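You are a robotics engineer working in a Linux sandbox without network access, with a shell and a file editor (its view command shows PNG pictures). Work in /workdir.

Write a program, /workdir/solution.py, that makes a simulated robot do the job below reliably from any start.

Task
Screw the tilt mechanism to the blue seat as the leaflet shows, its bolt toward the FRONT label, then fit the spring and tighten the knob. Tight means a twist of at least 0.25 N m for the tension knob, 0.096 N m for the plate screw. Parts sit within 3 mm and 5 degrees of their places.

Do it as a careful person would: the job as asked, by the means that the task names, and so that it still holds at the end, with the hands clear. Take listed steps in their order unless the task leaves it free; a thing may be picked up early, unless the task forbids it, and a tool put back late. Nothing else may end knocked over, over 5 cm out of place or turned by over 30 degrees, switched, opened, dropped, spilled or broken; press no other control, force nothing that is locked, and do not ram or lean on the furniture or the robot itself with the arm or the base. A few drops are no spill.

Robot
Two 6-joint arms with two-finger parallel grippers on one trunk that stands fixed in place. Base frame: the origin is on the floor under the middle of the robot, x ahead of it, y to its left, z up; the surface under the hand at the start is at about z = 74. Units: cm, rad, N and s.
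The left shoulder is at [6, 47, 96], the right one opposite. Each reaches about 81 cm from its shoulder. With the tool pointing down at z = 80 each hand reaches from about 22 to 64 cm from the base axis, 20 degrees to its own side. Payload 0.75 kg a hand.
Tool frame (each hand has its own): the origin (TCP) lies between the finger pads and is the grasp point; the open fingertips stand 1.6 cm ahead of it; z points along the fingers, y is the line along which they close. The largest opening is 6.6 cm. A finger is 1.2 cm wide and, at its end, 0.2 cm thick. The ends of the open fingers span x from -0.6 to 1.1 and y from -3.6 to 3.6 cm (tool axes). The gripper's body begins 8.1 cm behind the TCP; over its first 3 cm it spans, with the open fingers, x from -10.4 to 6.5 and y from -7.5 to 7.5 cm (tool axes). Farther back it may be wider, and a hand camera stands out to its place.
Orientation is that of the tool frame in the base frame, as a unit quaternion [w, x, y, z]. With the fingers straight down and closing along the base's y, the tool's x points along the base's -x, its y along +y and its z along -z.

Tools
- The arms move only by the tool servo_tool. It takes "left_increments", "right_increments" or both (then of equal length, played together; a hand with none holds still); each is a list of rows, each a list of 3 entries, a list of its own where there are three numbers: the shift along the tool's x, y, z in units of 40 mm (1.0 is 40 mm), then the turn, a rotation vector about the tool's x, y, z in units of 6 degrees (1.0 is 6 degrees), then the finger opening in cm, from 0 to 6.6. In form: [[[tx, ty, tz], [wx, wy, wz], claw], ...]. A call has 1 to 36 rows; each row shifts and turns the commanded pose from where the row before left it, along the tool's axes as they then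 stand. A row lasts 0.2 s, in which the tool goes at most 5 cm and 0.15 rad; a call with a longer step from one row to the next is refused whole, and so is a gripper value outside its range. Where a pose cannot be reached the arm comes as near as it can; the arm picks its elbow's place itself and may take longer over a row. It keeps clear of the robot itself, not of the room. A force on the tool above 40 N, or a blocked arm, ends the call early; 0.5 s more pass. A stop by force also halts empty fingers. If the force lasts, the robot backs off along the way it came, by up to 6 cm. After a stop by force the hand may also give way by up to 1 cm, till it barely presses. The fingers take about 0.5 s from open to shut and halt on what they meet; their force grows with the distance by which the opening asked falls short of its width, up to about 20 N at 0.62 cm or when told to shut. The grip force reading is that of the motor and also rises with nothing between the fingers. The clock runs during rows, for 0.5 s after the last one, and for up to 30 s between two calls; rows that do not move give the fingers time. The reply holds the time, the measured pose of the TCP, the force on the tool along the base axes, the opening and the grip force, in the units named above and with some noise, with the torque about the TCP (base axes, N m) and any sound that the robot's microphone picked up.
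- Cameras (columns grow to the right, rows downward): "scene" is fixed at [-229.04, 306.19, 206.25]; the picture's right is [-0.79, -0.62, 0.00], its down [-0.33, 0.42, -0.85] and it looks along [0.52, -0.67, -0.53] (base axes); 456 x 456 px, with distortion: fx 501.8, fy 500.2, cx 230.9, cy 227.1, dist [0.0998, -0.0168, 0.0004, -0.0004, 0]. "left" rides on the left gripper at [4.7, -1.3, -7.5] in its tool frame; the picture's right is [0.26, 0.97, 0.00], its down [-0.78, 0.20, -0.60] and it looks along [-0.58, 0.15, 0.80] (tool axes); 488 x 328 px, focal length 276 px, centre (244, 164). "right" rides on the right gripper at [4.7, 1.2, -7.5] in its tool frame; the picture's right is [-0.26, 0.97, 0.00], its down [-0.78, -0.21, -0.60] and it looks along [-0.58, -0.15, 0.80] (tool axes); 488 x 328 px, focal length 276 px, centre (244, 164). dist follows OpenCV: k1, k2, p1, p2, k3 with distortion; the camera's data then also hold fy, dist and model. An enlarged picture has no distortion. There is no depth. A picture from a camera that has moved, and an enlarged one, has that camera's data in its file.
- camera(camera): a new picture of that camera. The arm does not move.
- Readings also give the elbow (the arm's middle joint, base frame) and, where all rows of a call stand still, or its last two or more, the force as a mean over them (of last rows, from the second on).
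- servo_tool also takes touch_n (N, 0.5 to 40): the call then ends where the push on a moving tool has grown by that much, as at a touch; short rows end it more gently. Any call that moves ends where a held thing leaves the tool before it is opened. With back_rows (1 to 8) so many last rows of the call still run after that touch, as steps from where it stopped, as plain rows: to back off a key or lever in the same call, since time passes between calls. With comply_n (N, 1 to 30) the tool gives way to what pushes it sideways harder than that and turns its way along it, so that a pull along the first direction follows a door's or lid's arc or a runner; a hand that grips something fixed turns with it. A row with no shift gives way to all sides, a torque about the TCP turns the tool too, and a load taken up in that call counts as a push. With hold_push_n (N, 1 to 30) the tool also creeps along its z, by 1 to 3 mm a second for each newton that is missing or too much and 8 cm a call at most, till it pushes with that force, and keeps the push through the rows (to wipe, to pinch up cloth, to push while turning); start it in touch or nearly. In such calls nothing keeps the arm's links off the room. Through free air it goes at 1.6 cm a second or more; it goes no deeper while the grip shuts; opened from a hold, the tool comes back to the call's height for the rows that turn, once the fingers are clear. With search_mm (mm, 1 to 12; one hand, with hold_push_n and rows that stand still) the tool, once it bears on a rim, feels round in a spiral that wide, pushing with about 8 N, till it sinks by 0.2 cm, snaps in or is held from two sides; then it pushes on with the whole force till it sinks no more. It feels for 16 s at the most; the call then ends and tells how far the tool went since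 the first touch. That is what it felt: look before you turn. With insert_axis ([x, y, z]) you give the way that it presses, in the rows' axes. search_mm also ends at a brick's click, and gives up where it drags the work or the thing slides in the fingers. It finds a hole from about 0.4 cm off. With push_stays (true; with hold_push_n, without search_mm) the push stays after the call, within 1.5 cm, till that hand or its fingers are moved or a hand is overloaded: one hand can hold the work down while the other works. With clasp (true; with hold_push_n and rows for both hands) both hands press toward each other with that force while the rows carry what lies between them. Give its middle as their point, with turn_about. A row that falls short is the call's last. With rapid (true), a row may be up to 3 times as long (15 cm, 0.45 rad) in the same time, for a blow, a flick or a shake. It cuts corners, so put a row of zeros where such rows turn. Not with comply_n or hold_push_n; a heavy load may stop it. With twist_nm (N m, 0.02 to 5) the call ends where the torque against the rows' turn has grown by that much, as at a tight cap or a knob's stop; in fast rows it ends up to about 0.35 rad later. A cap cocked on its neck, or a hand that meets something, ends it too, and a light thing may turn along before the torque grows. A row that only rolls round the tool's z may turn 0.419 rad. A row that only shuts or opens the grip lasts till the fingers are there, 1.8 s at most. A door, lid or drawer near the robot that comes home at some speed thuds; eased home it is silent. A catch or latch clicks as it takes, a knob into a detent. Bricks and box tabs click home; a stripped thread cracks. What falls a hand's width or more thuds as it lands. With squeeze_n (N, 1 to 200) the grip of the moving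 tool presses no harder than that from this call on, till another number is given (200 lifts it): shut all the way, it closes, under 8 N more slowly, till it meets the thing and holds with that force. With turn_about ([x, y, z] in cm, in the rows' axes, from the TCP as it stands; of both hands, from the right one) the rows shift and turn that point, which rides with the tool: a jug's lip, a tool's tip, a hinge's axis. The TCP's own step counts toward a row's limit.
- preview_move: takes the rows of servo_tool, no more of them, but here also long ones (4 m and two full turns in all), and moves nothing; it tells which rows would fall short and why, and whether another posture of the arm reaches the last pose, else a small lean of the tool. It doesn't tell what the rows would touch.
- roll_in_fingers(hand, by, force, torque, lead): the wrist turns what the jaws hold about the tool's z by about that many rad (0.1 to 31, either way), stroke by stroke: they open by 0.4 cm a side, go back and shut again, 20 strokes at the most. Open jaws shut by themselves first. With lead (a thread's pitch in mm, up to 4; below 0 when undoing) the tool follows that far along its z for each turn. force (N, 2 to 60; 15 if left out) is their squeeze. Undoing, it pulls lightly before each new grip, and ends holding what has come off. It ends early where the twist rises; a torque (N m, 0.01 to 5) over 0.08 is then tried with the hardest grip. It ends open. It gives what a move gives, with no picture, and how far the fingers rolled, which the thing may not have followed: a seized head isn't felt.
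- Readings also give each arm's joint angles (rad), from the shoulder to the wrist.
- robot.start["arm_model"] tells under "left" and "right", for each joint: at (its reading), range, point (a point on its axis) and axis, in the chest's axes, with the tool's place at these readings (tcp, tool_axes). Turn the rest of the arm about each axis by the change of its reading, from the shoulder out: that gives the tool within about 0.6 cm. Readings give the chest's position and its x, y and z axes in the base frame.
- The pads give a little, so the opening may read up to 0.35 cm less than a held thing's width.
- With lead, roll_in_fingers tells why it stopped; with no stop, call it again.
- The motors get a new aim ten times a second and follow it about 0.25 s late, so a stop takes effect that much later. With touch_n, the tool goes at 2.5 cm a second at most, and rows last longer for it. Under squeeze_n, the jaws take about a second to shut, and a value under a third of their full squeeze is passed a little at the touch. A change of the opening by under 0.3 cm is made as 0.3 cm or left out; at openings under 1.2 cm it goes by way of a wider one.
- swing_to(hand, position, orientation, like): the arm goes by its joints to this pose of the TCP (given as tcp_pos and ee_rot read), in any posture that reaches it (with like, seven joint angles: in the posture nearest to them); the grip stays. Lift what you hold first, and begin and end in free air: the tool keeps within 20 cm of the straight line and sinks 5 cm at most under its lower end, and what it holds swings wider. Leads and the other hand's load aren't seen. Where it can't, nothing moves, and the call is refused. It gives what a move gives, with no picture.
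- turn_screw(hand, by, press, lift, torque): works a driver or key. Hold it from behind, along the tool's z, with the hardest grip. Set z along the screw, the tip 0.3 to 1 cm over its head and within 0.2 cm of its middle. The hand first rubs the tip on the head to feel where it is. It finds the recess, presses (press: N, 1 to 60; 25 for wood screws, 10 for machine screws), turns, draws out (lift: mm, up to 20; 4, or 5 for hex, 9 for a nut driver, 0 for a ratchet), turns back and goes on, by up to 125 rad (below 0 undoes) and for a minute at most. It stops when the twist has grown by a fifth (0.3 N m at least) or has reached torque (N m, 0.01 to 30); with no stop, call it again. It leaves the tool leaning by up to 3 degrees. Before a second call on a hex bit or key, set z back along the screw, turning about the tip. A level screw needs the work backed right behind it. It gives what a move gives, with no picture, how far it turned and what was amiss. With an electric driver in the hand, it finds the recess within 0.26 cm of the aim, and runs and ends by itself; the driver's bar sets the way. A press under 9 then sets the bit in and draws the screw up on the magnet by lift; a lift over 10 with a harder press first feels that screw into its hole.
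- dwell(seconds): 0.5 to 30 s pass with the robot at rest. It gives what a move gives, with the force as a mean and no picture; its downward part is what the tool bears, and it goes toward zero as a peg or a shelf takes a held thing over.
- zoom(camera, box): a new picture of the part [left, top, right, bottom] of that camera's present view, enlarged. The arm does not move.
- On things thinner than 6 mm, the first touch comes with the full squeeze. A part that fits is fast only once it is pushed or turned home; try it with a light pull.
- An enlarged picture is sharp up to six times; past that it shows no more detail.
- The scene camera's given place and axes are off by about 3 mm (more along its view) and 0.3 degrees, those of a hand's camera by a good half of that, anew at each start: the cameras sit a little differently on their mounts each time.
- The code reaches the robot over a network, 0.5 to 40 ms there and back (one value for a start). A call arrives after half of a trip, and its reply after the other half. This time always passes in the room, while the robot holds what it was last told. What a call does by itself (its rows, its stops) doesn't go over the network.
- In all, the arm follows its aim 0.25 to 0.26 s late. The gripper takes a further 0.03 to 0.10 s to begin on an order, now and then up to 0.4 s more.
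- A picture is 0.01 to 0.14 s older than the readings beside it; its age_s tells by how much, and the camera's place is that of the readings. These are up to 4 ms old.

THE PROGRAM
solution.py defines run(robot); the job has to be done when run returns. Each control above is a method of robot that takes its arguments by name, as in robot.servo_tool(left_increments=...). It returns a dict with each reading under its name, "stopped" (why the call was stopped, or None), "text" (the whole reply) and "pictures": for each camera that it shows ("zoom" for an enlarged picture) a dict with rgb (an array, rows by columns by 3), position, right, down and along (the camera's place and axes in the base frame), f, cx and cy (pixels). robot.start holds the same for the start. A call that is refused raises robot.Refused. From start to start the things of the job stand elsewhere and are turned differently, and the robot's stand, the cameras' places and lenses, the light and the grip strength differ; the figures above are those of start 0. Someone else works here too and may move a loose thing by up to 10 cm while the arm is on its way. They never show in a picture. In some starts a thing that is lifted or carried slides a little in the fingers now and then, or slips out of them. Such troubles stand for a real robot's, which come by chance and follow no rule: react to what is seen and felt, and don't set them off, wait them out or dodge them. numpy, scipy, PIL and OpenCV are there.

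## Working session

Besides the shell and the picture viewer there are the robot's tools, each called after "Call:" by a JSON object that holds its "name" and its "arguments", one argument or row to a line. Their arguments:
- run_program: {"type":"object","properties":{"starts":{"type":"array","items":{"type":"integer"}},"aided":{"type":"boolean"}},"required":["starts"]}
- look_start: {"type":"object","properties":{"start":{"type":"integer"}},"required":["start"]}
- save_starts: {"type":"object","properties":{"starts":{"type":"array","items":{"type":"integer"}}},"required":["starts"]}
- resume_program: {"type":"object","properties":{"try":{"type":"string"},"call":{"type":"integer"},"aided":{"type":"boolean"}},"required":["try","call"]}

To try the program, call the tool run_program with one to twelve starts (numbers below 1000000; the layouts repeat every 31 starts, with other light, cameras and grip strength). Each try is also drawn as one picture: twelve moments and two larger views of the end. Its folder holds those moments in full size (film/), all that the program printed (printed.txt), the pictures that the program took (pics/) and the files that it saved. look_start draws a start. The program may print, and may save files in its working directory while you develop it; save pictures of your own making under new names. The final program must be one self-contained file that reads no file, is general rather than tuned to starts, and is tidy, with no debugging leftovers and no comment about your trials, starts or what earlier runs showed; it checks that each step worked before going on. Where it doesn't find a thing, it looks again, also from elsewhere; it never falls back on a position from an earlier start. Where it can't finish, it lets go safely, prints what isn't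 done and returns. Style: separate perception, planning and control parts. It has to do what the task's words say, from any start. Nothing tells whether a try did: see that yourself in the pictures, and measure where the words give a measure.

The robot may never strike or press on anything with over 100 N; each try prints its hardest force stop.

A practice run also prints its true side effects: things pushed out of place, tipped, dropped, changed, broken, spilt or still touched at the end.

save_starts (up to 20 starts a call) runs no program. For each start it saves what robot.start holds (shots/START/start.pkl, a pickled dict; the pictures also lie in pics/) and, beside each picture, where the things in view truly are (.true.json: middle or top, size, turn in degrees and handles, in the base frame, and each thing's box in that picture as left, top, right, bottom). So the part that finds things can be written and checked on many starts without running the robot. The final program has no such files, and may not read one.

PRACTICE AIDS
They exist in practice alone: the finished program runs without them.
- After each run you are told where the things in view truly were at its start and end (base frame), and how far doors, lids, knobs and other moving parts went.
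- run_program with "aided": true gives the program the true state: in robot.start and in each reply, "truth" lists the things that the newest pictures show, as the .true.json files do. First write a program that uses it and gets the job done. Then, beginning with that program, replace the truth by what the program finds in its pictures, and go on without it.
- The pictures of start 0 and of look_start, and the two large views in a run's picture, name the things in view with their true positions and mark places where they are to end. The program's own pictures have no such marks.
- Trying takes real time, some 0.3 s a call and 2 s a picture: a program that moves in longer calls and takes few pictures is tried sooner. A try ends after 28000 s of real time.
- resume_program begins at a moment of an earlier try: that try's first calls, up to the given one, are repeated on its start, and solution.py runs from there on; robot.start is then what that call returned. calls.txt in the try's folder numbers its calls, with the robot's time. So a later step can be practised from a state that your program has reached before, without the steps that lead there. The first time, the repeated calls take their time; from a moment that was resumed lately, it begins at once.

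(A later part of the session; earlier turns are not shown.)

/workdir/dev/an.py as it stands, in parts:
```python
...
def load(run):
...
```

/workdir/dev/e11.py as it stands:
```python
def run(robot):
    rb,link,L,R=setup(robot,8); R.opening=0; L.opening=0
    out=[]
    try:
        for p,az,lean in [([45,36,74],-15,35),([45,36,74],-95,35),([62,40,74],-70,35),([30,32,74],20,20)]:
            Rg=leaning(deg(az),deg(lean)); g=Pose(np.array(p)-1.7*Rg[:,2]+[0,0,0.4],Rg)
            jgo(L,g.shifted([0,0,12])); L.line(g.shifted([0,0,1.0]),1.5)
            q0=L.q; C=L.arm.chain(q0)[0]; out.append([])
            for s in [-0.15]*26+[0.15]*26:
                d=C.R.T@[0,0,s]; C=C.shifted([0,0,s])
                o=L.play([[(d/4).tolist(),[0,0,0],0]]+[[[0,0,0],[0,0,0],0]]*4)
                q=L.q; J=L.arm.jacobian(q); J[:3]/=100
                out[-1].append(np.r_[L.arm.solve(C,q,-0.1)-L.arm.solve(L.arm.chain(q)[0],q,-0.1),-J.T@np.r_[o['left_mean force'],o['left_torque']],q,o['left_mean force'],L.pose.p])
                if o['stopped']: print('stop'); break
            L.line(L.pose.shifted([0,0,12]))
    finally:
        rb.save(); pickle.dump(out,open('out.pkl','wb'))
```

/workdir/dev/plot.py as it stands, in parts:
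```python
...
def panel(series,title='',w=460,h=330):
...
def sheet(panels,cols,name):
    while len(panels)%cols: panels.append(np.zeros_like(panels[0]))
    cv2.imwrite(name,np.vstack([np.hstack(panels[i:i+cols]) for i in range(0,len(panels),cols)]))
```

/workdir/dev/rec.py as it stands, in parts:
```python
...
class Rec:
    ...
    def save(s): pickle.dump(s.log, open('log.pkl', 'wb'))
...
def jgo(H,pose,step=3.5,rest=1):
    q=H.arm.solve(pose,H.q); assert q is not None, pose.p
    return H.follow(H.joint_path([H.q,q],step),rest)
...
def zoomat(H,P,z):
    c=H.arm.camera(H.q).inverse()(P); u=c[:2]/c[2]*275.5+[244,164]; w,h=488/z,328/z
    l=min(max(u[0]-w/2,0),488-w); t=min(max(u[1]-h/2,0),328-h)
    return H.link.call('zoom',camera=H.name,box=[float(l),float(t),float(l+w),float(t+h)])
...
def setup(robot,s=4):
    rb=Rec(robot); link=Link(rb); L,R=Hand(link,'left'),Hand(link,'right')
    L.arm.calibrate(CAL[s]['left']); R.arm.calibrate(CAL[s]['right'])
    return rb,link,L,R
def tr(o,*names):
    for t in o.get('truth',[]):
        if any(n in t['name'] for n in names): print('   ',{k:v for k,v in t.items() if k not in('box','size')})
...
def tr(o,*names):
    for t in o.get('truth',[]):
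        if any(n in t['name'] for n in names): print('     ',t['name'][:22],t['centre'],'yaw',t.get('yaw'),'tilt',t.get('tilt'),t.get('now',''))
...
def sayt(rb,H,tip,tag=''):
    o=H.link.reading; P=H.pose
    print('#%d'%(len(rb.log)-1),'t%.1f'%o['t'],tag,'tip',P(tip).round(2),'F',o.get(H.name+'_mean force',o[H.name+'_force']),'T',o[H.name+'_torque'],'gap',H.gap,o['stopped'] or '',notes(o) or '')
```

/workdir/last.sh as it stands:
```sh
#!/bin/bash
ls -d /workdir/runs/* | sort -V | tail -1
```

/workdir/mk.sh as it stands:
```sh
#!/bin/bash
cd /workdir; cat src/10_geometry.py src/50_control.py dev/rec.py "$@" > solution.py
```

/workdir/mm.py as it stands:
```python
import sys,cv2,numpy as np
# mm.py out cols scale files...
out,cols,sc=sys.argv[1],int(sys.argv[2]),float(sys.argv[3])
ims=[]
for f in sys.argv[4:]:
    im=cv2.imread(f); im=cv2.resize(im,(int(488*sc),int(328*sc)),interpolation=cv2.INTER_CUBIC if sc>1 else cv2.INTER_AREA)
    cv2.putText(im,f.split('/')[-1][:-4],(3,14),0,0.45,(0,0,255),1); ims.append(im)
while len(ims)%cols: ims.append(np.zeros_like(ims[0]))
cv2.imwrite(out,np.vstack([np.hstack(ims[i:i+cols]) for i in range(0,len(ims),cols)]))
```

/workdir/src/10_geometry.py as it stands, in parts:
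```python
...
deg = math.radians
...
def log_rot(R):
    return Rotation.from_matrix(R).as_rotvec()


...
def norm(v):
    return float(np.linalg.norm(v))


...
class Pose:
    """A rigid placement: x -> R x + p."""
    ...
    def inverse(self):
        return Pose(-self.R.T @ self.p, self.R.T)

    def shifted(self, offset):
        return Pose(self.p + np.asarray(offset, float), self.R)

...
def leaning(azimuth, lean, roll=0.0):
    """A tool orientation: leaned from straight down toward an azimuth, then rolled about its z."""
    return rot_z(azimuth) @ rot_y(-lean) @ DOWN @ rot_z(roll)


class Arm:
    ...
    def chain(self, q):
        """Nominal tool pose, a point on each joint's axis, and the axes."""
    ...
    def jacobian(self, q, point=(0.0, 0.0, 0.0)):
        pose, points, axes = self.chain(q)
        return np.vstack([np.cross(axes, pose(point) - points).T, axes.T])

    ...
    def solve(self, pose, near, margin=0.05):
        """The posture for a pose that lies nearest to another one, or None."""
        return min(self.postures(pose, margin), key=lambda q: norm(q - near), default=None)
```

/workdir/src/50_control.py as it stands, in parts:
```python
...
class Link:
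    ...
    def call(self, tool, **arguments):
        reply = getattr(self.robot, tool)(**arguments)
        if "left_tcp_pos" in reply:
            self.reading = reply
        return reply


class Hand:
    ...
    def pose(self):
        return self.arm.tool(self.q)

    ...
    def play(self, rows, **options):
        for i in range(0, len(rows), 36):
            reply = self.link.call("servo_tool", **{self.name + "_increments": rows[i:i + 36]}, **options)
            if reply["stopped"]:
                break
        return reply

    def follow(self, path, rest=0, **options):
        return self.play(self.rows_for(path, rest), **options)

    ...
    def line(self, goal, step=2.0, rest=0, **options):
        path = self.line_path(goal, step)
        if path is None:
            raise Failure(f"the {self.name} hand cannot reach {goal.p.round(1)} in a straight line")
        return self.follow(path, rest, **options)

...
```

View /workdir/m1.png

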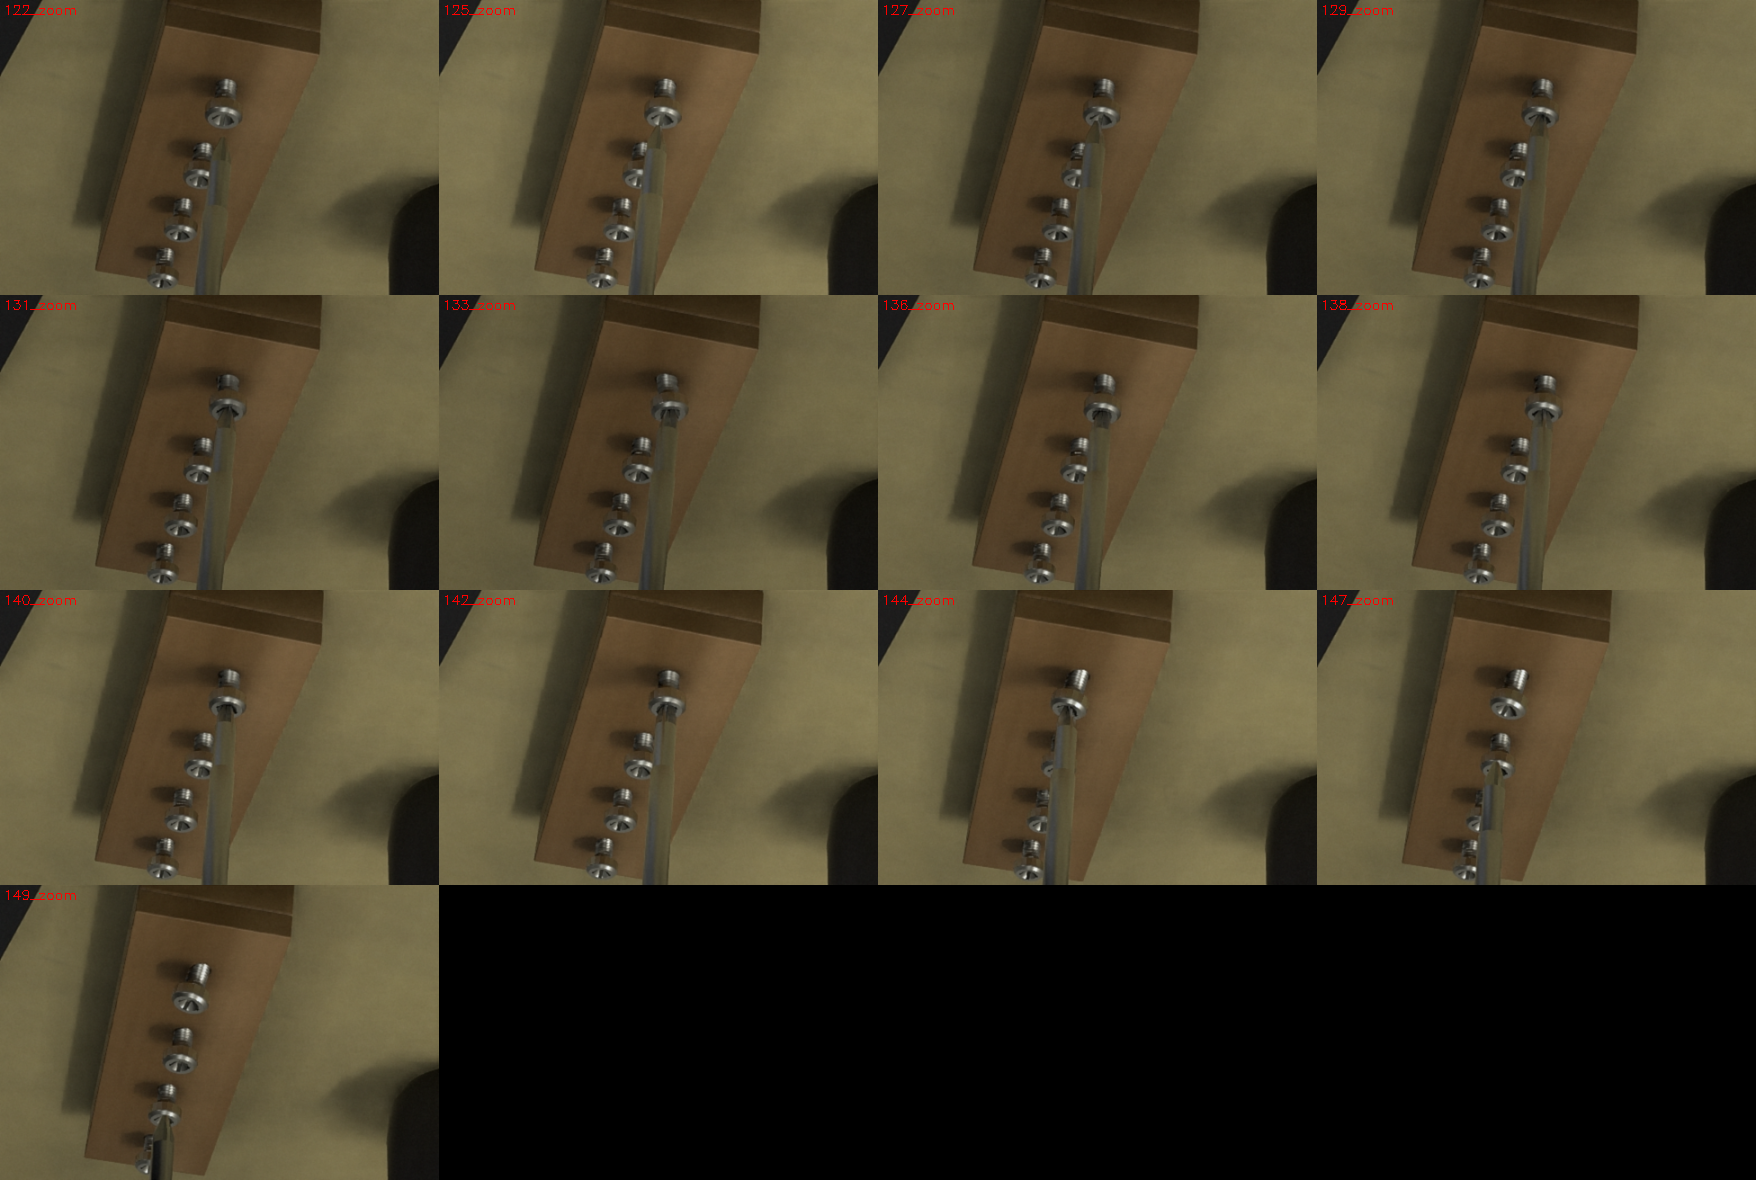

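```bash
cd /workdir && sed -i 's/\[(\[45,36,74\],-15,35)/[([50,36,74],-15,10)/; s/L.line(g.shifted(\[0,0,1.0\]),1.5)/jgo(L,g.shifted([0,0,1.0]),1.5); print(L.q)/; s/L.line(L.pose.shifted(\[0,0,12\]))/jgo(L,L.pose.shifted([0,0,12]))/; s/(\[30,32,74\],20,20)/([34,34,74],50,30)/' dev/e11.py && ./mk.sh dev/e11.py
cat > t8.py <<'EOF'
import pickle,sys,numpy as np
from dev.plot import *
O=[np.array(o) for o in pickle.load(open(sys.argv[1]+'/out.pkl','rb'))]
P=[panel([(o[:,j]*1000,o[:,6+j]) for o in O],'joint %d tau vs u'%j) for j in range(6)]
P.append(panel([(np.arange(len(o)),o[:,20]) for o in O],'Fz'))
P.append(panel([(np.arange(len(o)),o[:,23]) for o in O],'z'))
sheet(P,4,'m1.png')
EOF
```

```text
(no output)
```

Call:
{"name": "resume_program", "arguments": {
  "try": "runs/016_start8",
  "call": 82,
  "aided": true
}}

```text
start 8: the program crashed; ended at 174 s after 39 calls; force stops 2, the hardest at 42 N; side effects: ty drivers power is still touched; picture: runs/020_start8/film.png
truly, at the start (base frame, cm): blue typist seat middle [41.3, -1.5, 76.9], turned -93.0 degrees; tilt mechanism middle [46.1, 38.0, 78.9], turned -72.0 degrees; tension spring middle [37.7, -23.9, 76.0], turned -92.0 degrees; tension knob middle [37.1, -34.1, 76.4], turned 41.0 degrees; electric cross screwdriver middle [46.6, -41.3, 89.9], turned -93.0 degrees; way bar (green end pushed in: it drives in; red: o middle [46.1, -41.2, 84.8], slid to 0.5 (shut -0.5, open 0.5); cross screwdriver middle [47.0, -32.9, 84.1], turned -93.0 degrees; tool block middle [46.9, -37.0, 77.5], turned -93.0 degrees; screw block middle [26.6, -33.6, 75.0], turned -78.0 degrees; leaflet middle [77.0, 3.8, 87.3], turned -94.0 degrees
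truly, at the end (base frame, cm): blue typist seat middle [41.3, -1.5, 76.9], turned -93.0 degrees; tilt mechanism middle [46.7, -1.9, 84.7], turned -93.0 degrees; tension spring middle [37.7, -23.9, 76.0], turned -92.0 degrees; tension knob middle [37.1, -34.1, 76.4], turned 41.0 degrees; plate screw middle [25.6, -28.4, 76.2], turned -78.0 degrees; plate screw middle [26.3, -31.8, 76.2], turned -78.0 degrees; plate screw middle [27.0, -35.3, 76.2], turned -78.0 degrees; plate screw middle [27.7, -38.7, 76.2], turned -78.0 degrees; electric cross screwdriver middle [29.5, -18.3, 101.9], turned -19.0 degrees; way bar (green end pushed in: it drives in; red: o middle [29.4, -18.8, 96.8], slid to 0.5 (shut -0.5, open 0.5); electric cross screwdriver shaft middle [29.6, -18.3, 91.5], turned to -1.1 degrees (shut 0.0, open 360.0); cross screwdriver middle [47.1, -32.7, 84.1], turned -98.0 degrees; screw block middle [26.6, -33.6, 75.0], turned -78.0 degrees; tool block middle [46.7, -37.1, 77.5], turned -93.0 degrees
truly, parts that move: way bar (green end pushed in: it drives in; red: o slides from -5 (shut) to 5 (open) mm: 5 at the start, 5 to 5 on the way, 5 at the end; electric cross screwdriver shaft turns from 0 (shut) to 360 (open) degrees: -0.7 at the start, -1.1 to -0.7 on the way, -1.1 at the end
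[ 0.245  0.562  1.81   0.013  0.611 -0.092]
stop
[-0.032  0.617  1.88   0.816  0.927 -2.367]
Traceback (most recent call last):
  File "solution.py", line 405, in run
    out[-1].append(np.r_[L.arm.solve(C,q,-0.1)-L.arm.solve(L.arm.chain(q)[0],q,-0.1),-J.T@np.r_[o['left_mean force'],o['left_torque']],q,o['left_mean force'],L.pose.p])
                                                                                                ~^^^^^^^^^^^^^^^^^^^
KeyError: 'left_mean force'
```

```bash
cd /workdir && python t8.py $(./last.sh)
```

```text
(no output)
```

View /workdir/m1.png

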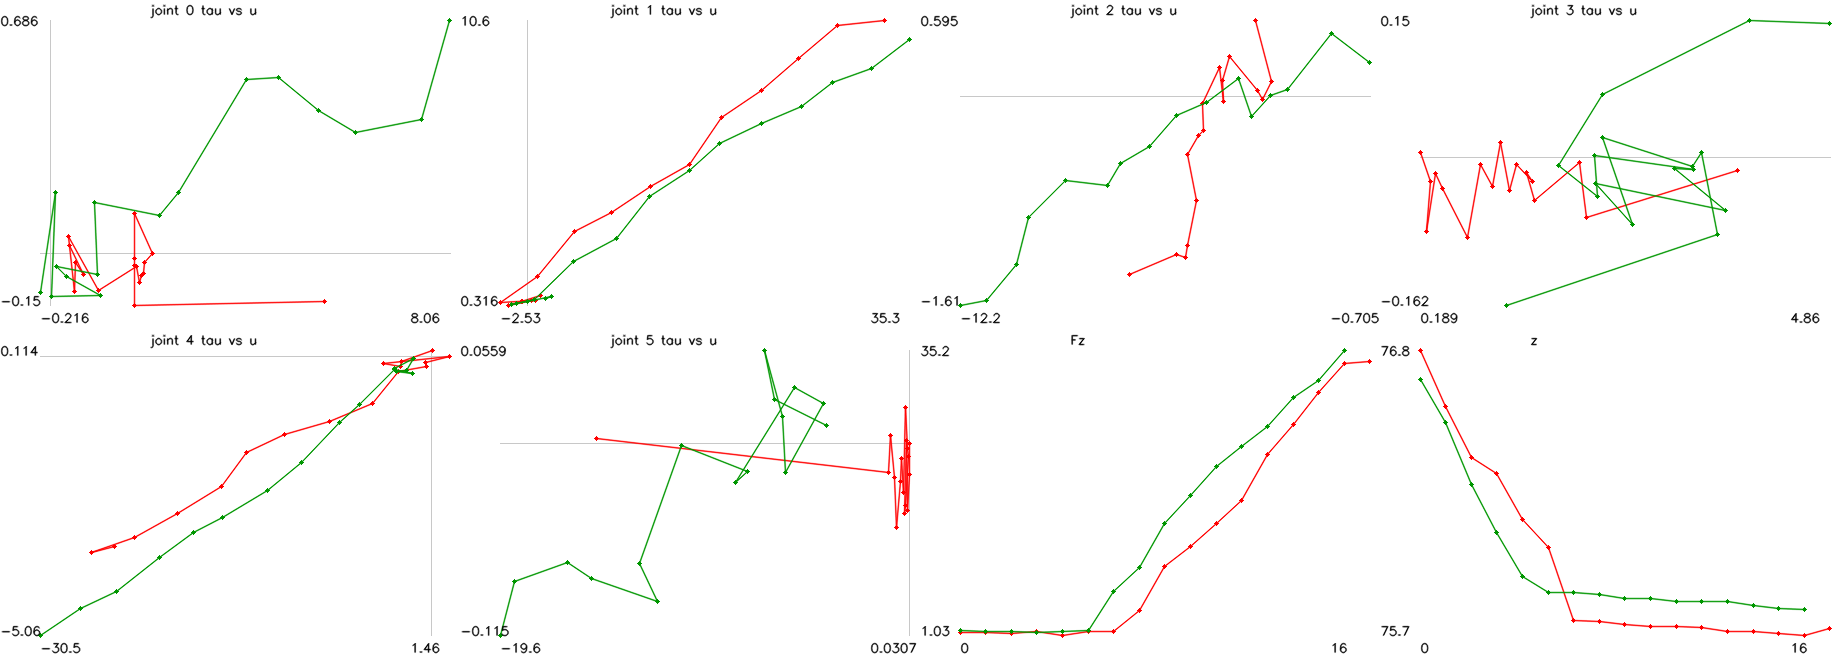

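```bash
cd /workdir && cat > dev/e11.py <<'EOF'
def run(robot):
    rb,link,L,R=setup(robot,8); R.opening=0; L.opening=0
    out=[]
    try:
        for p,az,lean in [([62,40,74],-80,40),([58,40,74],50,40),([36,34,74],50,35),([70,42,74],-5,50)]:
            Rg=leaning(deg(az),deg(lean)); g=Pose(np.array(p)-1.7*Rg[:,2]+[0,0,0.4],Rg)
            jgo(L,g.shifted([0,0,12])); jgo(L,g.shifted([0,0,0.6]),1.5); print(L.q)
            q0=L.q; C=L.arm.chain(q0)[0]; out.append([]); s=-0.15; n=0
            for k in range(70):
                d=C.R.T@[0,0,s]; C=C.shifted([0,0,s])
                o=L.play([[(d/4).tolist(),[0,0,0],0]]+[[[0,0,0],[0,0,0],0]]*4)
                if o['stopped']: print('stop'); break
                q=L.q; J=L.arm.jacobian(q); J[:3]/=100
                out[-1].append(np.r_[L.arm.solve(C,q,-0.1)-L.arm.solve(L.arm.chain(q)[0],q,-0.1),-J.T@np.r_[o['left_mean force'],o['left_torque']],q,o['left_mean force'],L.pose.p])
                if norm(o['left_mean force'])>22 and s<0: s=0.15; n=k
                if s>0 and k>2*n+6: break
            jgo(L,L.pose.shifted([0,0,12]))
    finally:
        rb.save(); pickle.dump(out,open('out.pkl','wb'))
EOF
./mk.sh dev/e11.py
```

```text
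(no output)
```

Call:
{"name": "resume_program", "arguments": {
  "try": "runs/016_start8",
  "call": 82,
  "aided": true
}}

```text
start 8: the program ran to its end; ended at 302 s after 118 calls; force stops 0; side effects: ty drivers power is still touched; picture: runs/021_start8/film.png
truly, at the start (base frame, cm): blue typist seat middle [41.3, -1.5, 76.9], turned -93.0 degrees; tilt mechanism middle [46.1, 38.0, 78.9], turned -72.0 degrees; tension spring middle [37.7, -23.9, 76.0], turned -92.0 degrees; tension knob middle [37.1, -34.1, 76.4], turned 41.0 degrees; electric cross screwdriver middle [46.6, -41.3, 89.9], turned -93.0 degrees; way bar (green end pushed in: it drives in; red: o middle [46.1, -41.2, 84.8], slid to 0.5 (shut -0.5, open 0.5); cross screwdriver middle [47.0, -32.9, 84.1], turned -93.0 degrees; tool block middle [46.9, -37.0, 77.5], turned -93.0 degrees; screw block middle [26.6, -33.6, 75.0], turned -78.0 degrees; leaflet middle [77.0, 3.8, 87.3], turned -94.0 degrees
truly, at the end (base frame, cm): blue typist seat middle [41.3, -1.5, 76.9], turned -93.0 degrees; tilt mechanism middle [46.7, -1.9, 84.7], turned -93.0 degrees; tension spring middle [37.7, -23.9, 76.0], turned -92.0 degrees; tension knob middle [37.1, -34.1, 76.4], turned 41.0 degrees; plate screw middle [25.6, -28.4, 76.2], turned -78.0 degrees; plate screw middle [26.3, -31.8, 76.2], turned -78.0 degrees; plate screw middle [27.0, -35.3, 76.2], turned -78.0 degrees; plate screw middle [27.7, -38.7, 76.2], turned -78.0 degrees; electric cross screwdriver middle [29.6, -18.2, 102.3], turned -19.0 degrees; way bar (green end pushed in: it drives in; red: o middle [29.5, -18.6, 97.2], slid to 0.5 (shut -0.5, open 0.5); electric cross screwdriver shaft middle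 [29.8, -18.1, 91.9], turned to -1.8 degrees (shut 0.0, open 360.0); cross screwdriver middle [47.1, -32.7, 84.1], turned -98.0 degrees; screw block middle [26.6, -33.6, 75.0], turned -78.0 degrees; tool block middle [46.7, -37.1, 77.5], turned -93.0 degrees; leaflet middle [77.0, 3.8, 87.3], turned -94.0 degrees
truly, parts that move: way bar (green end pushed in: it drives in; red: o slides from -5 (shut) to 5 (open) mm: 5 at the start, 5 to 5 on the way, 5 at the end; electric cross screwdriver shaft turns from 0 (shut) to 360 (open) degrees: -0.7 at the start, -2.8 to -0.7 on the way, -1.8 at the end
[-0.115  1.002  1.105 -2.357 -1.114  1.171]
[ 0.393  0.791  1.571 -1.004  0.828  1.929]
[ 0.8    0.485  2.227 -0.965  0.782  2.431]
[ 0.08   0.885  1.478  0.02  -0.079 -0.092]
```

```bash
cd /workdir && python t8.py $(./last.sh)
```

```text
(no output)
```

View /workdir/m1.png

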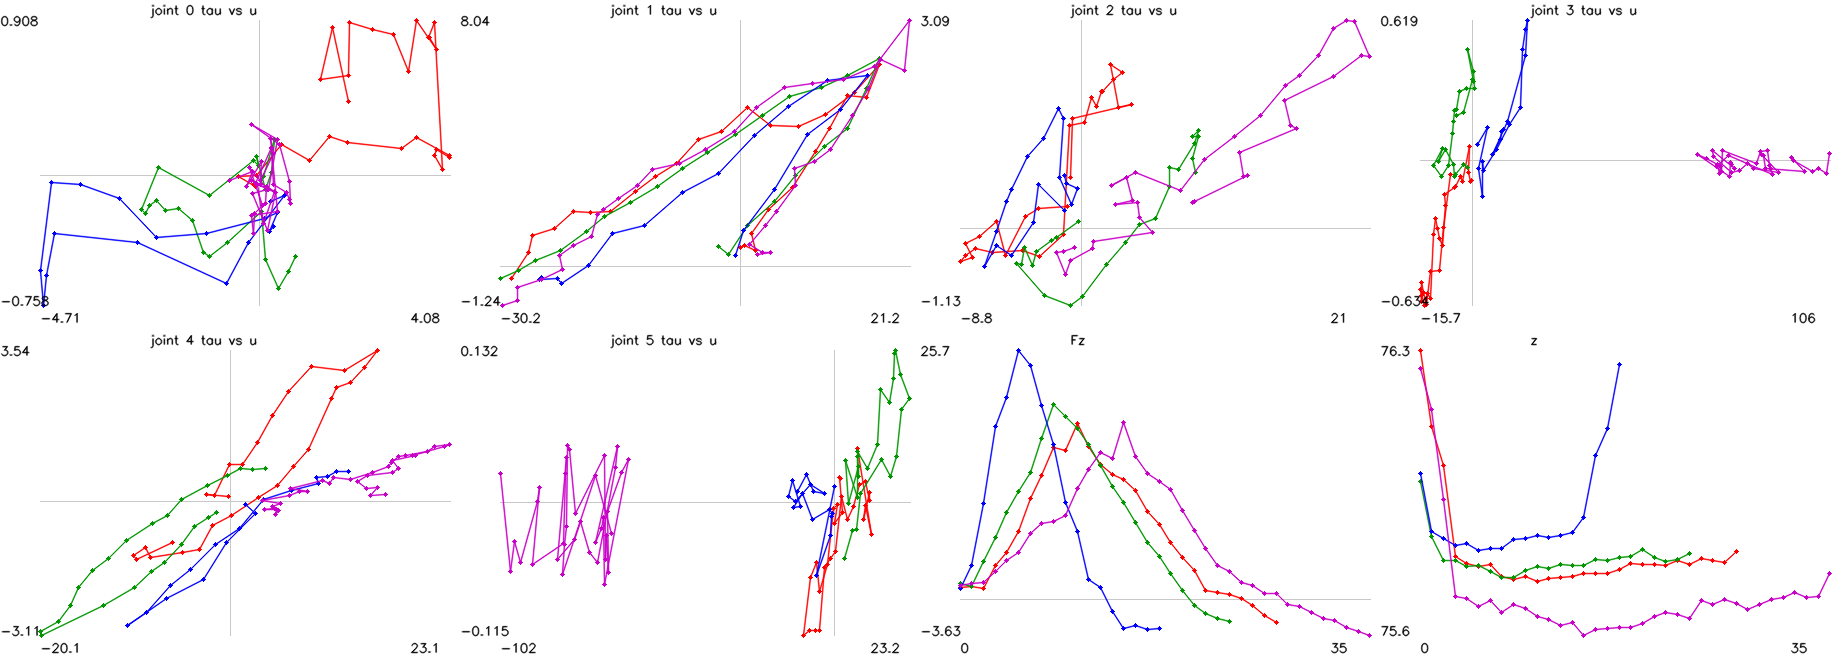

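```bash
cd /workdir && cat >> dev/rec.py <<'EOF'
STIFF=np.array([70,270,200,55,150,30.])*100
def strain(H,point,F): return H.arm.jacobian(H.q,point)[:3].T@np.array(F,float)/STIFF
def push(H,point,f,n=3,rest=3):
    q=H.q; s=strain(H,point,[0,0,-f]); return H.follow([q+s*i/n for i in range(n+1)],rest)
def fz(H): return H.link.reading.get(H.name+'_mean force',H.link.reading[H.name+'_force'])[2]
EOF
cat > dev/e10.py <<'EOF'
def run(robot):
    rb,link,L,R=setup(robot,8); R.opening=0
    tip=np.array([14.444,0.149,8.858]); s=np.array([25.95,-28.29,77.2])
    def look():
        o=zoomat(L,s+[0,0,1],6); tr({'truth':[t for t in o['truth'] if t['centre'][1]>-30]},'plate screw','shaft')
    try:
        R.lead=np.sign(R.arm.solve(R.pose.shifted([0,0,-0.5]),R.q)-R.q)*R.SLACK; R.lead[1]=0
        for k in range(10):
            R.line(R.pose.shifted([0,0,-0.15]),0.2,rest=4); sayt(rb,R,tip)
            if fz(R)>0: break
        look()
        push(R,tip,2); sayt(rb,R,tip); look()
        push(R,tip,-4); sayt(rb,R,tip); look()
        for k in range(5):
            R.line(R.pose.shifted([0,0,0.5]),0.2,rest=3); sayt(rb,R,tip); look()
    finally:
        rb.save()
EOF
./mk.sh dev/e10.py
```

```text
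(no output)
```

Call:
{"name": "resume_program", "arguments": {
  "try": "runs/017_start8",
  "call": 96,
  "aided": true
}}

```text
start 8: the program ran to its end; ended at 144 s after 20 calls; force stops 0; side effects: ty drivers power is still touched; picture: runs/022_start8/film.png
truly, at the start (base frame, cm): blue typist seat middle [41.3, -1.5, 76.9], turned -93.0 degrees; tilt mechanism middle [46.1, 38.0, 78.9], turned -72.0 degrees; tension spring middle [37.7, -23.9, 76.0], turned -92.0 degrees; tension knob middle [37.1, -34.1, 76.4], turned 41.0 degrees; electric cross screwdriver middle [46.6, -41.3, 89.9], turned -93.0 degrees; way bar (green end pushed in: it drives in; red: o middle [46.1, -41.2, 84.8], slid to 0.5 (shut -0.5, open 0.5); cross screwdriver middle [47.0, -32.9, 84.1], turned -93.0 degrees; tool block middle [46.9, -37.0, 77.5], turned -93.0 degrees; screw block middle [26.6, -33.6, 75.0], turned -78.0 degrees; leaflet middle [77.0, 3.8, 87.3], turned -94.0 degrees
truly, at the end (base frame, cm): blue typist seat middle [41.3, -1.5, 76.9], turned -93.0 degrees; tilt mechanism middle [46.7, -1.9, 84.7], turned -93.0 degrees; tension spring middle [37.7, -23.9, 76.0], turned -92.0 degrees; tension knob middle [37.1, -34.1, 76.4], turned 41.0 degrees; plate screw middle [25.3, -28.5, 76.2], turned -109.0 degrees; plate screw middle [26.2, -31.9, 76.2], turned -77.0 degrees; plate screw middle [26.9, -35.4, 76.2], turned -77.0 degrees; plate screw middle [27.7, -38.8, 76.2], turned -77.0 degrees; electric cross screwdriver middle [25.5, -28.5, 95.3], turned -9.0 degrees; way bar (green end pushed in: it drives in; red: o middle [25.4, -28.9, 90.2], slid to 0.5 (shut -0.5, open 0.5); electric cross screwdriver shaft middle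 [25.5, -28.3, 84.9], turned to -101.3 degrees (shut 0.0, open 360.0); screw block middle [26.5, -33.6, 75.0], turned -77.0 degrees; cross screwdriver middle [47.1, -32.7, 84.1], turned -98.0 degrees; tool block middle [46.7, -37.1, 77.5], turned -93.0 degrees
truly, parts that move: way bar (green end pushed in: it drives in; red: o slides from -5 (shut) to 5 (open) mm: 5 at the start, 5 to 5 on the way, 5 at the end; electric cross screwdriver shaft turns from 0 (shut) to 360 (open) degrees: -0.7 at the start, -101.3 to -0.7 on the way, -101.3 at the end
#1 t125.6  tip [ 25.77 -28.22  77.78] F [0.18, -0.7, -1.65] T [0.02, 0.07, 0.12] gap 4.16  
#2 t127.1  tip [ 25.68 -28.23  77.48] F [-0.79, -0.07, -2.28] T [0.01, 0.0, -0.04] gap 4.16  
#3 t128.6  tip [ 25.65 -28.26  77.34] F [-0.08, -0.22, -1.63] T [-0.03, 0.01, 0.02] gap 4.16  
#4 t130.2  tip [ 25.67 -28.19  77.26] F [0.23, -0.7, -0.68] T [0.02, 0.07, 0.06] gap 4.16  
#5 t131.7  tip [ 25.6  -28.09  77.23] F [-0.23, -1.1, 1.61] T [0.01, 0.09, 0.07] gap 4.16  
      plate screw [25.5, -28.4, 76.2] yaw -78.0 tilt 6 
      electric cross screwdr [25.3, -28.3, 82.1] yaw None tilt None -0.7
#7 t133.4  tip [ 25.58 -28.33  76.94] F [0.05, 0.85, 2.6] T [0.12, -0.1, -0.01] gap 4.16  
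      plate screw [25.3, -28.5, 76.2] yaw -101.0 tilt 10 
      electric cross screwdr [25.2, -28.5, 81.8] yaw None tilt None -93.0
#9 t135.1  tip [ 25.93 -28.11  77.58] F [0.6, -0.51, -5.26] T [0.03, -0.01, 0.07] gap 4.16  
      plate screw [25.3, -28.5, 76.2] yaw -109.0 tilt 8 
      electric cross screwdr [25.5, -28.3, 82.4] yaw None tilt None -101.3
#11 t136.9  tip [ 25.94 -28.13  77.95] F [0.73, 0.71, -5.68] T [-0.04, -0.02, -0.1] gap 4.16  
      plate screw [25.3, -28.5, 76.2] yaw -109.0 tilt 8 
      electric cross screwdr [25.5, -28.3, 82.8] yaw None tilt None -101.3
#13 t138.6  tip [ 25.92 -28.12  78.42] F [0.36, 0.57, -5.69] T [-0.04, -0.05, -0.13] gap 4.16  
      plate screw [25.3, -28.5, 76.2] yaw -109.0 tilt 8 
      electric cross screwdr [25.5, -28.3, 83.3] yaw None tilt None -101.3
#15 t140.4  tip [ 25.82 -28.13  79.  ] F [0.95, 0.73, -5.9] T [-0.03, -0.04, -0.12] gap 4.16  
      plate screw [25.3, -28.5, 76.2] yaw -109.0 tilt 8 
      electric cross screwdr [25.4, -28.3, 83.9] yaw None tilt None -101.3
#17 t142.1  tip [ 25.92 -28.15  79.43] F [0.54, 0.67, -5.63] T [-0.05, -0.01, -0.13] gap 4.16  
      plate screw [25.3, -28.5, 76.2] yaw -109.0 tilt 8 
      electric cross screwdr [25.5, -28.3, 84.3] yaw None tilt None -101.3
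#19 t143.8  tip [ 25.96 -28.15  80.03] F [0.37, 0.82, -5.5] T [-0.03, -0.04, -0.09] gap 4.16  
      plate screw [25.3, -28.5, 76.2] yaw -109.0 tilt 8 
      electric cross screwdr [25.5, -28.3, 84.9] yaw None tilt None -101.3
```

```bash
cd /workdir && R=$(./last.sh); cat $R/printed.txt | cut -c1-200 | head -12; P=$R/pics; python mm.py m1.png 4 0.9 $(ls $P/*.png | tail -8)
```

```text
#1 t125.6  tip [ 25.77 -28.22  77.78] F [0.18, -0.7, -1.65] T [0.02, 0.07, 0.12] gap 4.16  
#2 t127.1  tip [ 25.68 -28.23  77.48] F [-0.79, -0.07, -2.28] T [0.01, 0.0, -0.04] gap 4.16  
#3 t128.6  tip [ 25.65 -28.26  77.34] F [-0.08, -0.22, -1.63] T [-0.03, 0.01, 0.02] gap 4.16  
#4 t130.2  tip [ 25.67 -28.19  77.26] F [0.23, -0.7, -0.68] T [0.02, 0.07, 0.06] gap 4.16  
#5 t131.7  tip [ 25.6  -28.09  77.23] F [-0.23, -1.1, 1.61] T [0.01, 0.09, 0.07] gap 4.16  
      plate screw [25.5, -28.4, 76.2] yaw -78.0 tilt 6 
      electric cross screwdr [25.3, -28.3, 82.1] yaw None tilt None -0.7
#7 t133.4  tip [ 25.58 -28.33  76.94] F [0.05, 0.85, 2.6] T [0.12, -0.1, -0.01] gap 4.16  
      plate screw [25.3, -28.5, 76.2] yaw -101.0 tilt 10 
      electric cross screwdr [25.2, -28.5, 81.8] yaw None tilt None -93.0
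#9 t135.1  tip [ 25.93 -28.11  77.58] F [0.6, -0.51, -5.26] T [0.03, -0.01, 0.07] gap 4.16  
      plate screw [25.3, -28.5, 76.2] yaw -109.0 tilt 8 
```

View /workdir/m1.png

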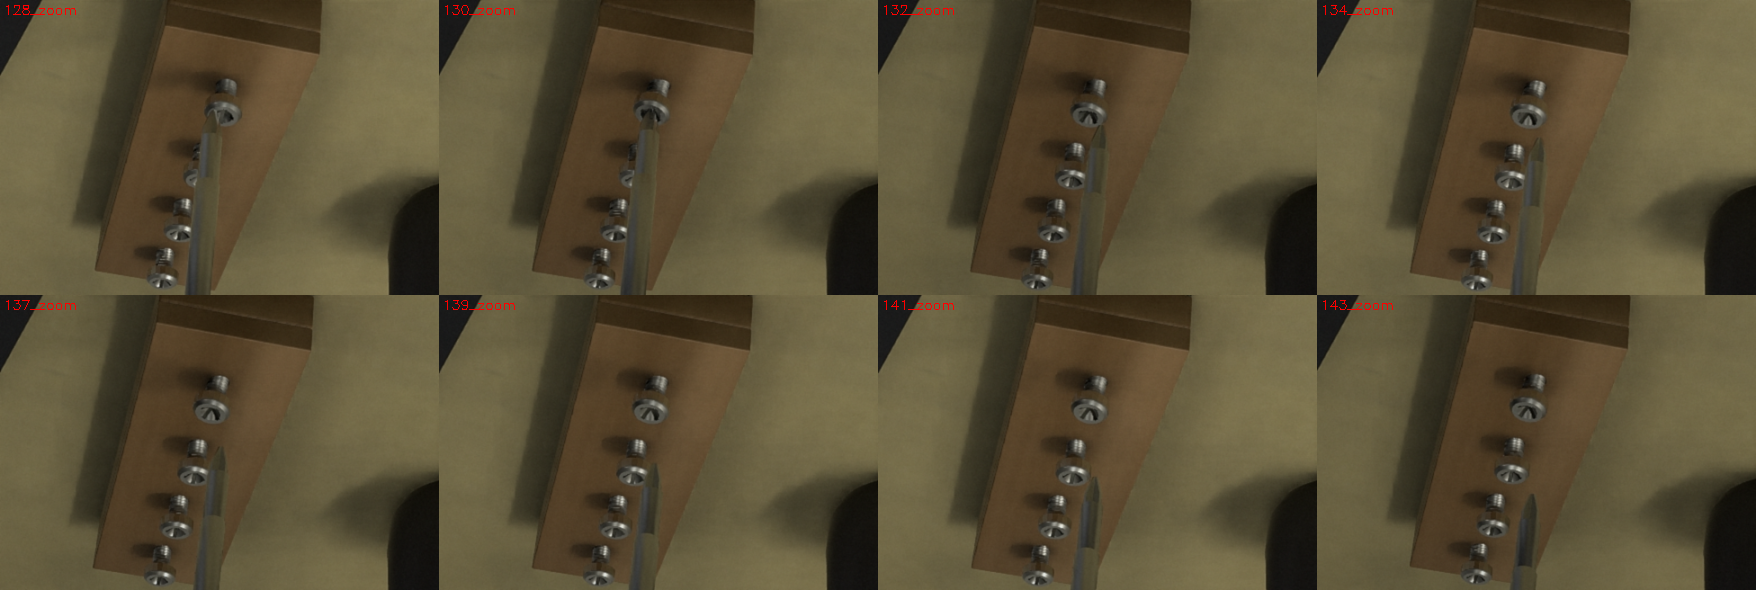

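```bash
cd /workdir && cat > dev/e12.py <<'EOF'
def run(robot):
    rb,link,L,R=setup(robot,8); R.opening=0
    out=[]
    def step(qa,qb,rest):
        s=R.arm.chain(qa)[0].inverse()@R.arm.chain(qb)[0]
        R.play([[(s.p/4).tolist(),(log_rot(s.R)/deg(6)).tolist(),0]]+[[[0,0,0],[0,0,0],0]]*rest)
    try:
        q0=R.q; c=q0.copy()
        for d in [0.001]*50+[0]*12+[-0.001]*60+[0]*8+[0.003]*16:
            step(c,c+d,0); c=c+d; out.append(np.r_[c-q0,R.q-q0])
    finally:
        rb.save(); pickle.dump(out,open('out.pkl','wb'))
EOF
./mk.sh dev/e12.py
cat > t8.py <<'EOF'
import pickle,sys,numpy as np
from dev.plot import *
o=np.array(pickle.load(open(sys.argv[1]+'/out.pkl','rb')))*1000; t=np.arange(len(o))
P=[panel([(t,o[:,j]),(t,o[:,6+j])],'joint %d'%j,640,480) for j in range(6)]
sheet(P,3,'m1.png')
EOF
```

```text
(no output)
```

Call:
{"name": "resume_program", "arguments": {
  "try": "runs/016_start8",
  "call": 82,
  "aided": true
}}

```text
start 8: the program ran to its end; ended at 214 s after 146 calls; force stops 0; side effects: ty drivers power is still touched; picture: runs/023_start8/film.png
truly, at the start (base frame, cm): blue typist seat middle [41.3, -1.5, 76.9], turned -93.0 degrees; tilt mechanism middle [46.1, 38.0, 78.9], turned -72.0 degrees; tension spring middle [37.7, -23.9, 76.0], turned -92.0 degrees; tension knob middle [37.1, -34.1, 76.4], turned 41.0 degrees; electric cross screwdriver middle [46.6, -41.3, 89.9], turned -93.0 degrees; way bar (green end pushed in: it drives in; red: o middle [46.1, -41.2, 84.8], slid to 0.5 (shut -0.5, open 0.5); cross screwdriver middle [47.0, -32.9, 84.1], turned -93.0 degrees; tool block middle [46.9, -37.0, 77.5], turned -93.0 degrees; screw block middle [26.6, -33.6, 75.0], turned -78.0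 degrees; leaflet middle [77.0, 3.8, 87.3], turned -94.0 degrees
truly, at the end (base frame, cm): blue typist seat middle [41.3, -1.5, 76.9], turned -93.0 degrees; tilt mechanism middle [46.7, -1.9, 84.7], turned -93.0 degrees; tension spring middle [37.7, -23.9, 76.0], turned -92.0 degrees; tension knob middle [37.1, -34.1, 76.4], turned 41.0 degrees; plate screw middle [25.6, -28.4, 76.2], turned -78.0 degrees; plate screw middle [26.3, -31.8, 76.2], turned -78.0 degrees; plate screw middle [27.0, -35.3, 76.2], turned -78.0 degrees; plate screw middle [27.7, -38.7, 76.2], turned -78.0 degrees; electric cross screwdriver middle [28.9, -17.7, 100.3], turned -22.0 degrees; way bar (green end pushed in: it drives in; red: o middle [28.4, -18.2, 95.3], slid to 0.5 (shut -0.5, open 0.5); electric cross screwdriver shaft middle [28.2, -17.6, 90.0], turned to -0.7 degrees (shut 0.0, open 360.0); cross screwdriver middle [47.1, -32.7, 84.1], turned -98.0 degrees; screw block middle [26.6, -33.6, 75.0], turned -78.0 degrees; tool block middle [46.7, -37.1, 77.5], turned -93.0 degrees; leaflet middle [77.0, 3.8, 87.3], turned -94.0 degrees
truly, parts that move: way bar (green end pushed in: it drives in; red: o slides from -5 (shut) to 5 (open) mm: 5 at the start, 5 to 5 on the way, 5 at the end; electric cross screwdriver shaft turns from 0 (shut) to 360 (open) degrees: -0.7 at the start, -0.7 to -0.7 on the way, -0.7 at the end
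```

```bash
cd /workdir && python t8.py $(./last.sh)
```

```text
(no output)
```

View /workdir/m1.png

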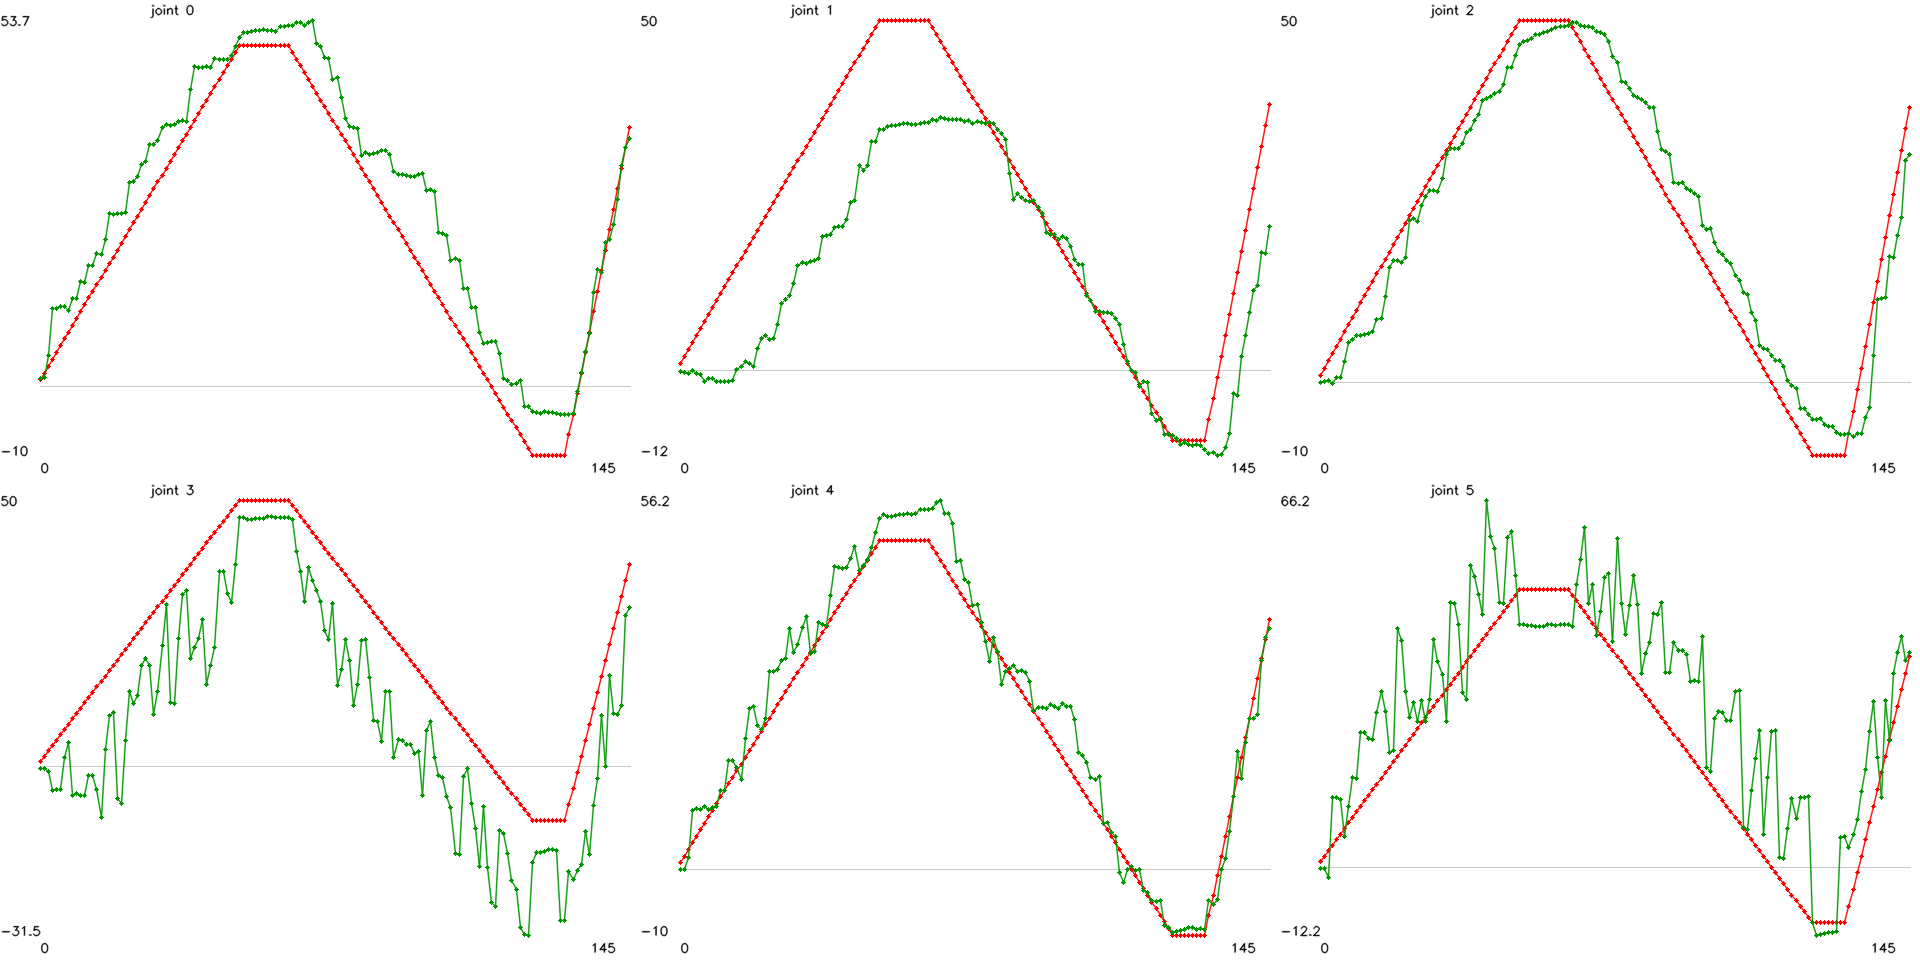

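```bash
cd /workdir && cat > dev/e12.py <<'EOF'
def run(robot):
    rb,link,L,R=setup(robot,8); R.opening=0
    out=[]; Z=[[0,0,0],[0,0,0],0]
    q0=R.q; P0=R.arm.chain(q0)[0]
    def note(): 
        P=R.arm.chain(R.q)[0]; out.append(np.r_[R.q-q0,P.p-P0.p,log_rot(P.R@P0.R.T)])
    try:
        print(q0)
        for s in (1e-6,1e-4,1e-3,3e-3,1e-2):
            for k in range(14):
                R.play([[[s*(-1)**k,0,0],[0,0,0],0]]); note()
        for s in (1e-4,1e-2):
            for k in range(10):
                R.play([[[0,0,0],[0,s*(-1)**k,0],0]]); note()
        p=P0.p.tolist(); o=np.roll(Rotation.from_matrix(P0.R).as_quat(),1).tolist()
        for k in range(24):
            r=link.call('swing_to',hand='right',position=(P0.p+[0,0,-0.03*k]).tolist(),orientation=o); note()
        print(r['text'])
    finally:
        rb.save(); pickle.dump(out,open('out.pkl','wb'))
EOF
./mk.sh dev/e12.py
cat > t8.py <<'EOF'
import pickle,sys,numpy as np
from dev.plot import *
o=np.array(pickle.load(open(sys.argv[1]+'/out.pkl','rb'))); t=np.arange(len(o))
P=[panel([(t,o[:,j+k]*s) for k in range(3)],n,900,400) for j,s,n in ((0,1000,'q012'),(3,1000,'q345'),(6,10,'pos mm'),(9,1000,'rot mrad'))]
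sheet(P,2,'m1.png')
EOF
```

```text
(no output)
```

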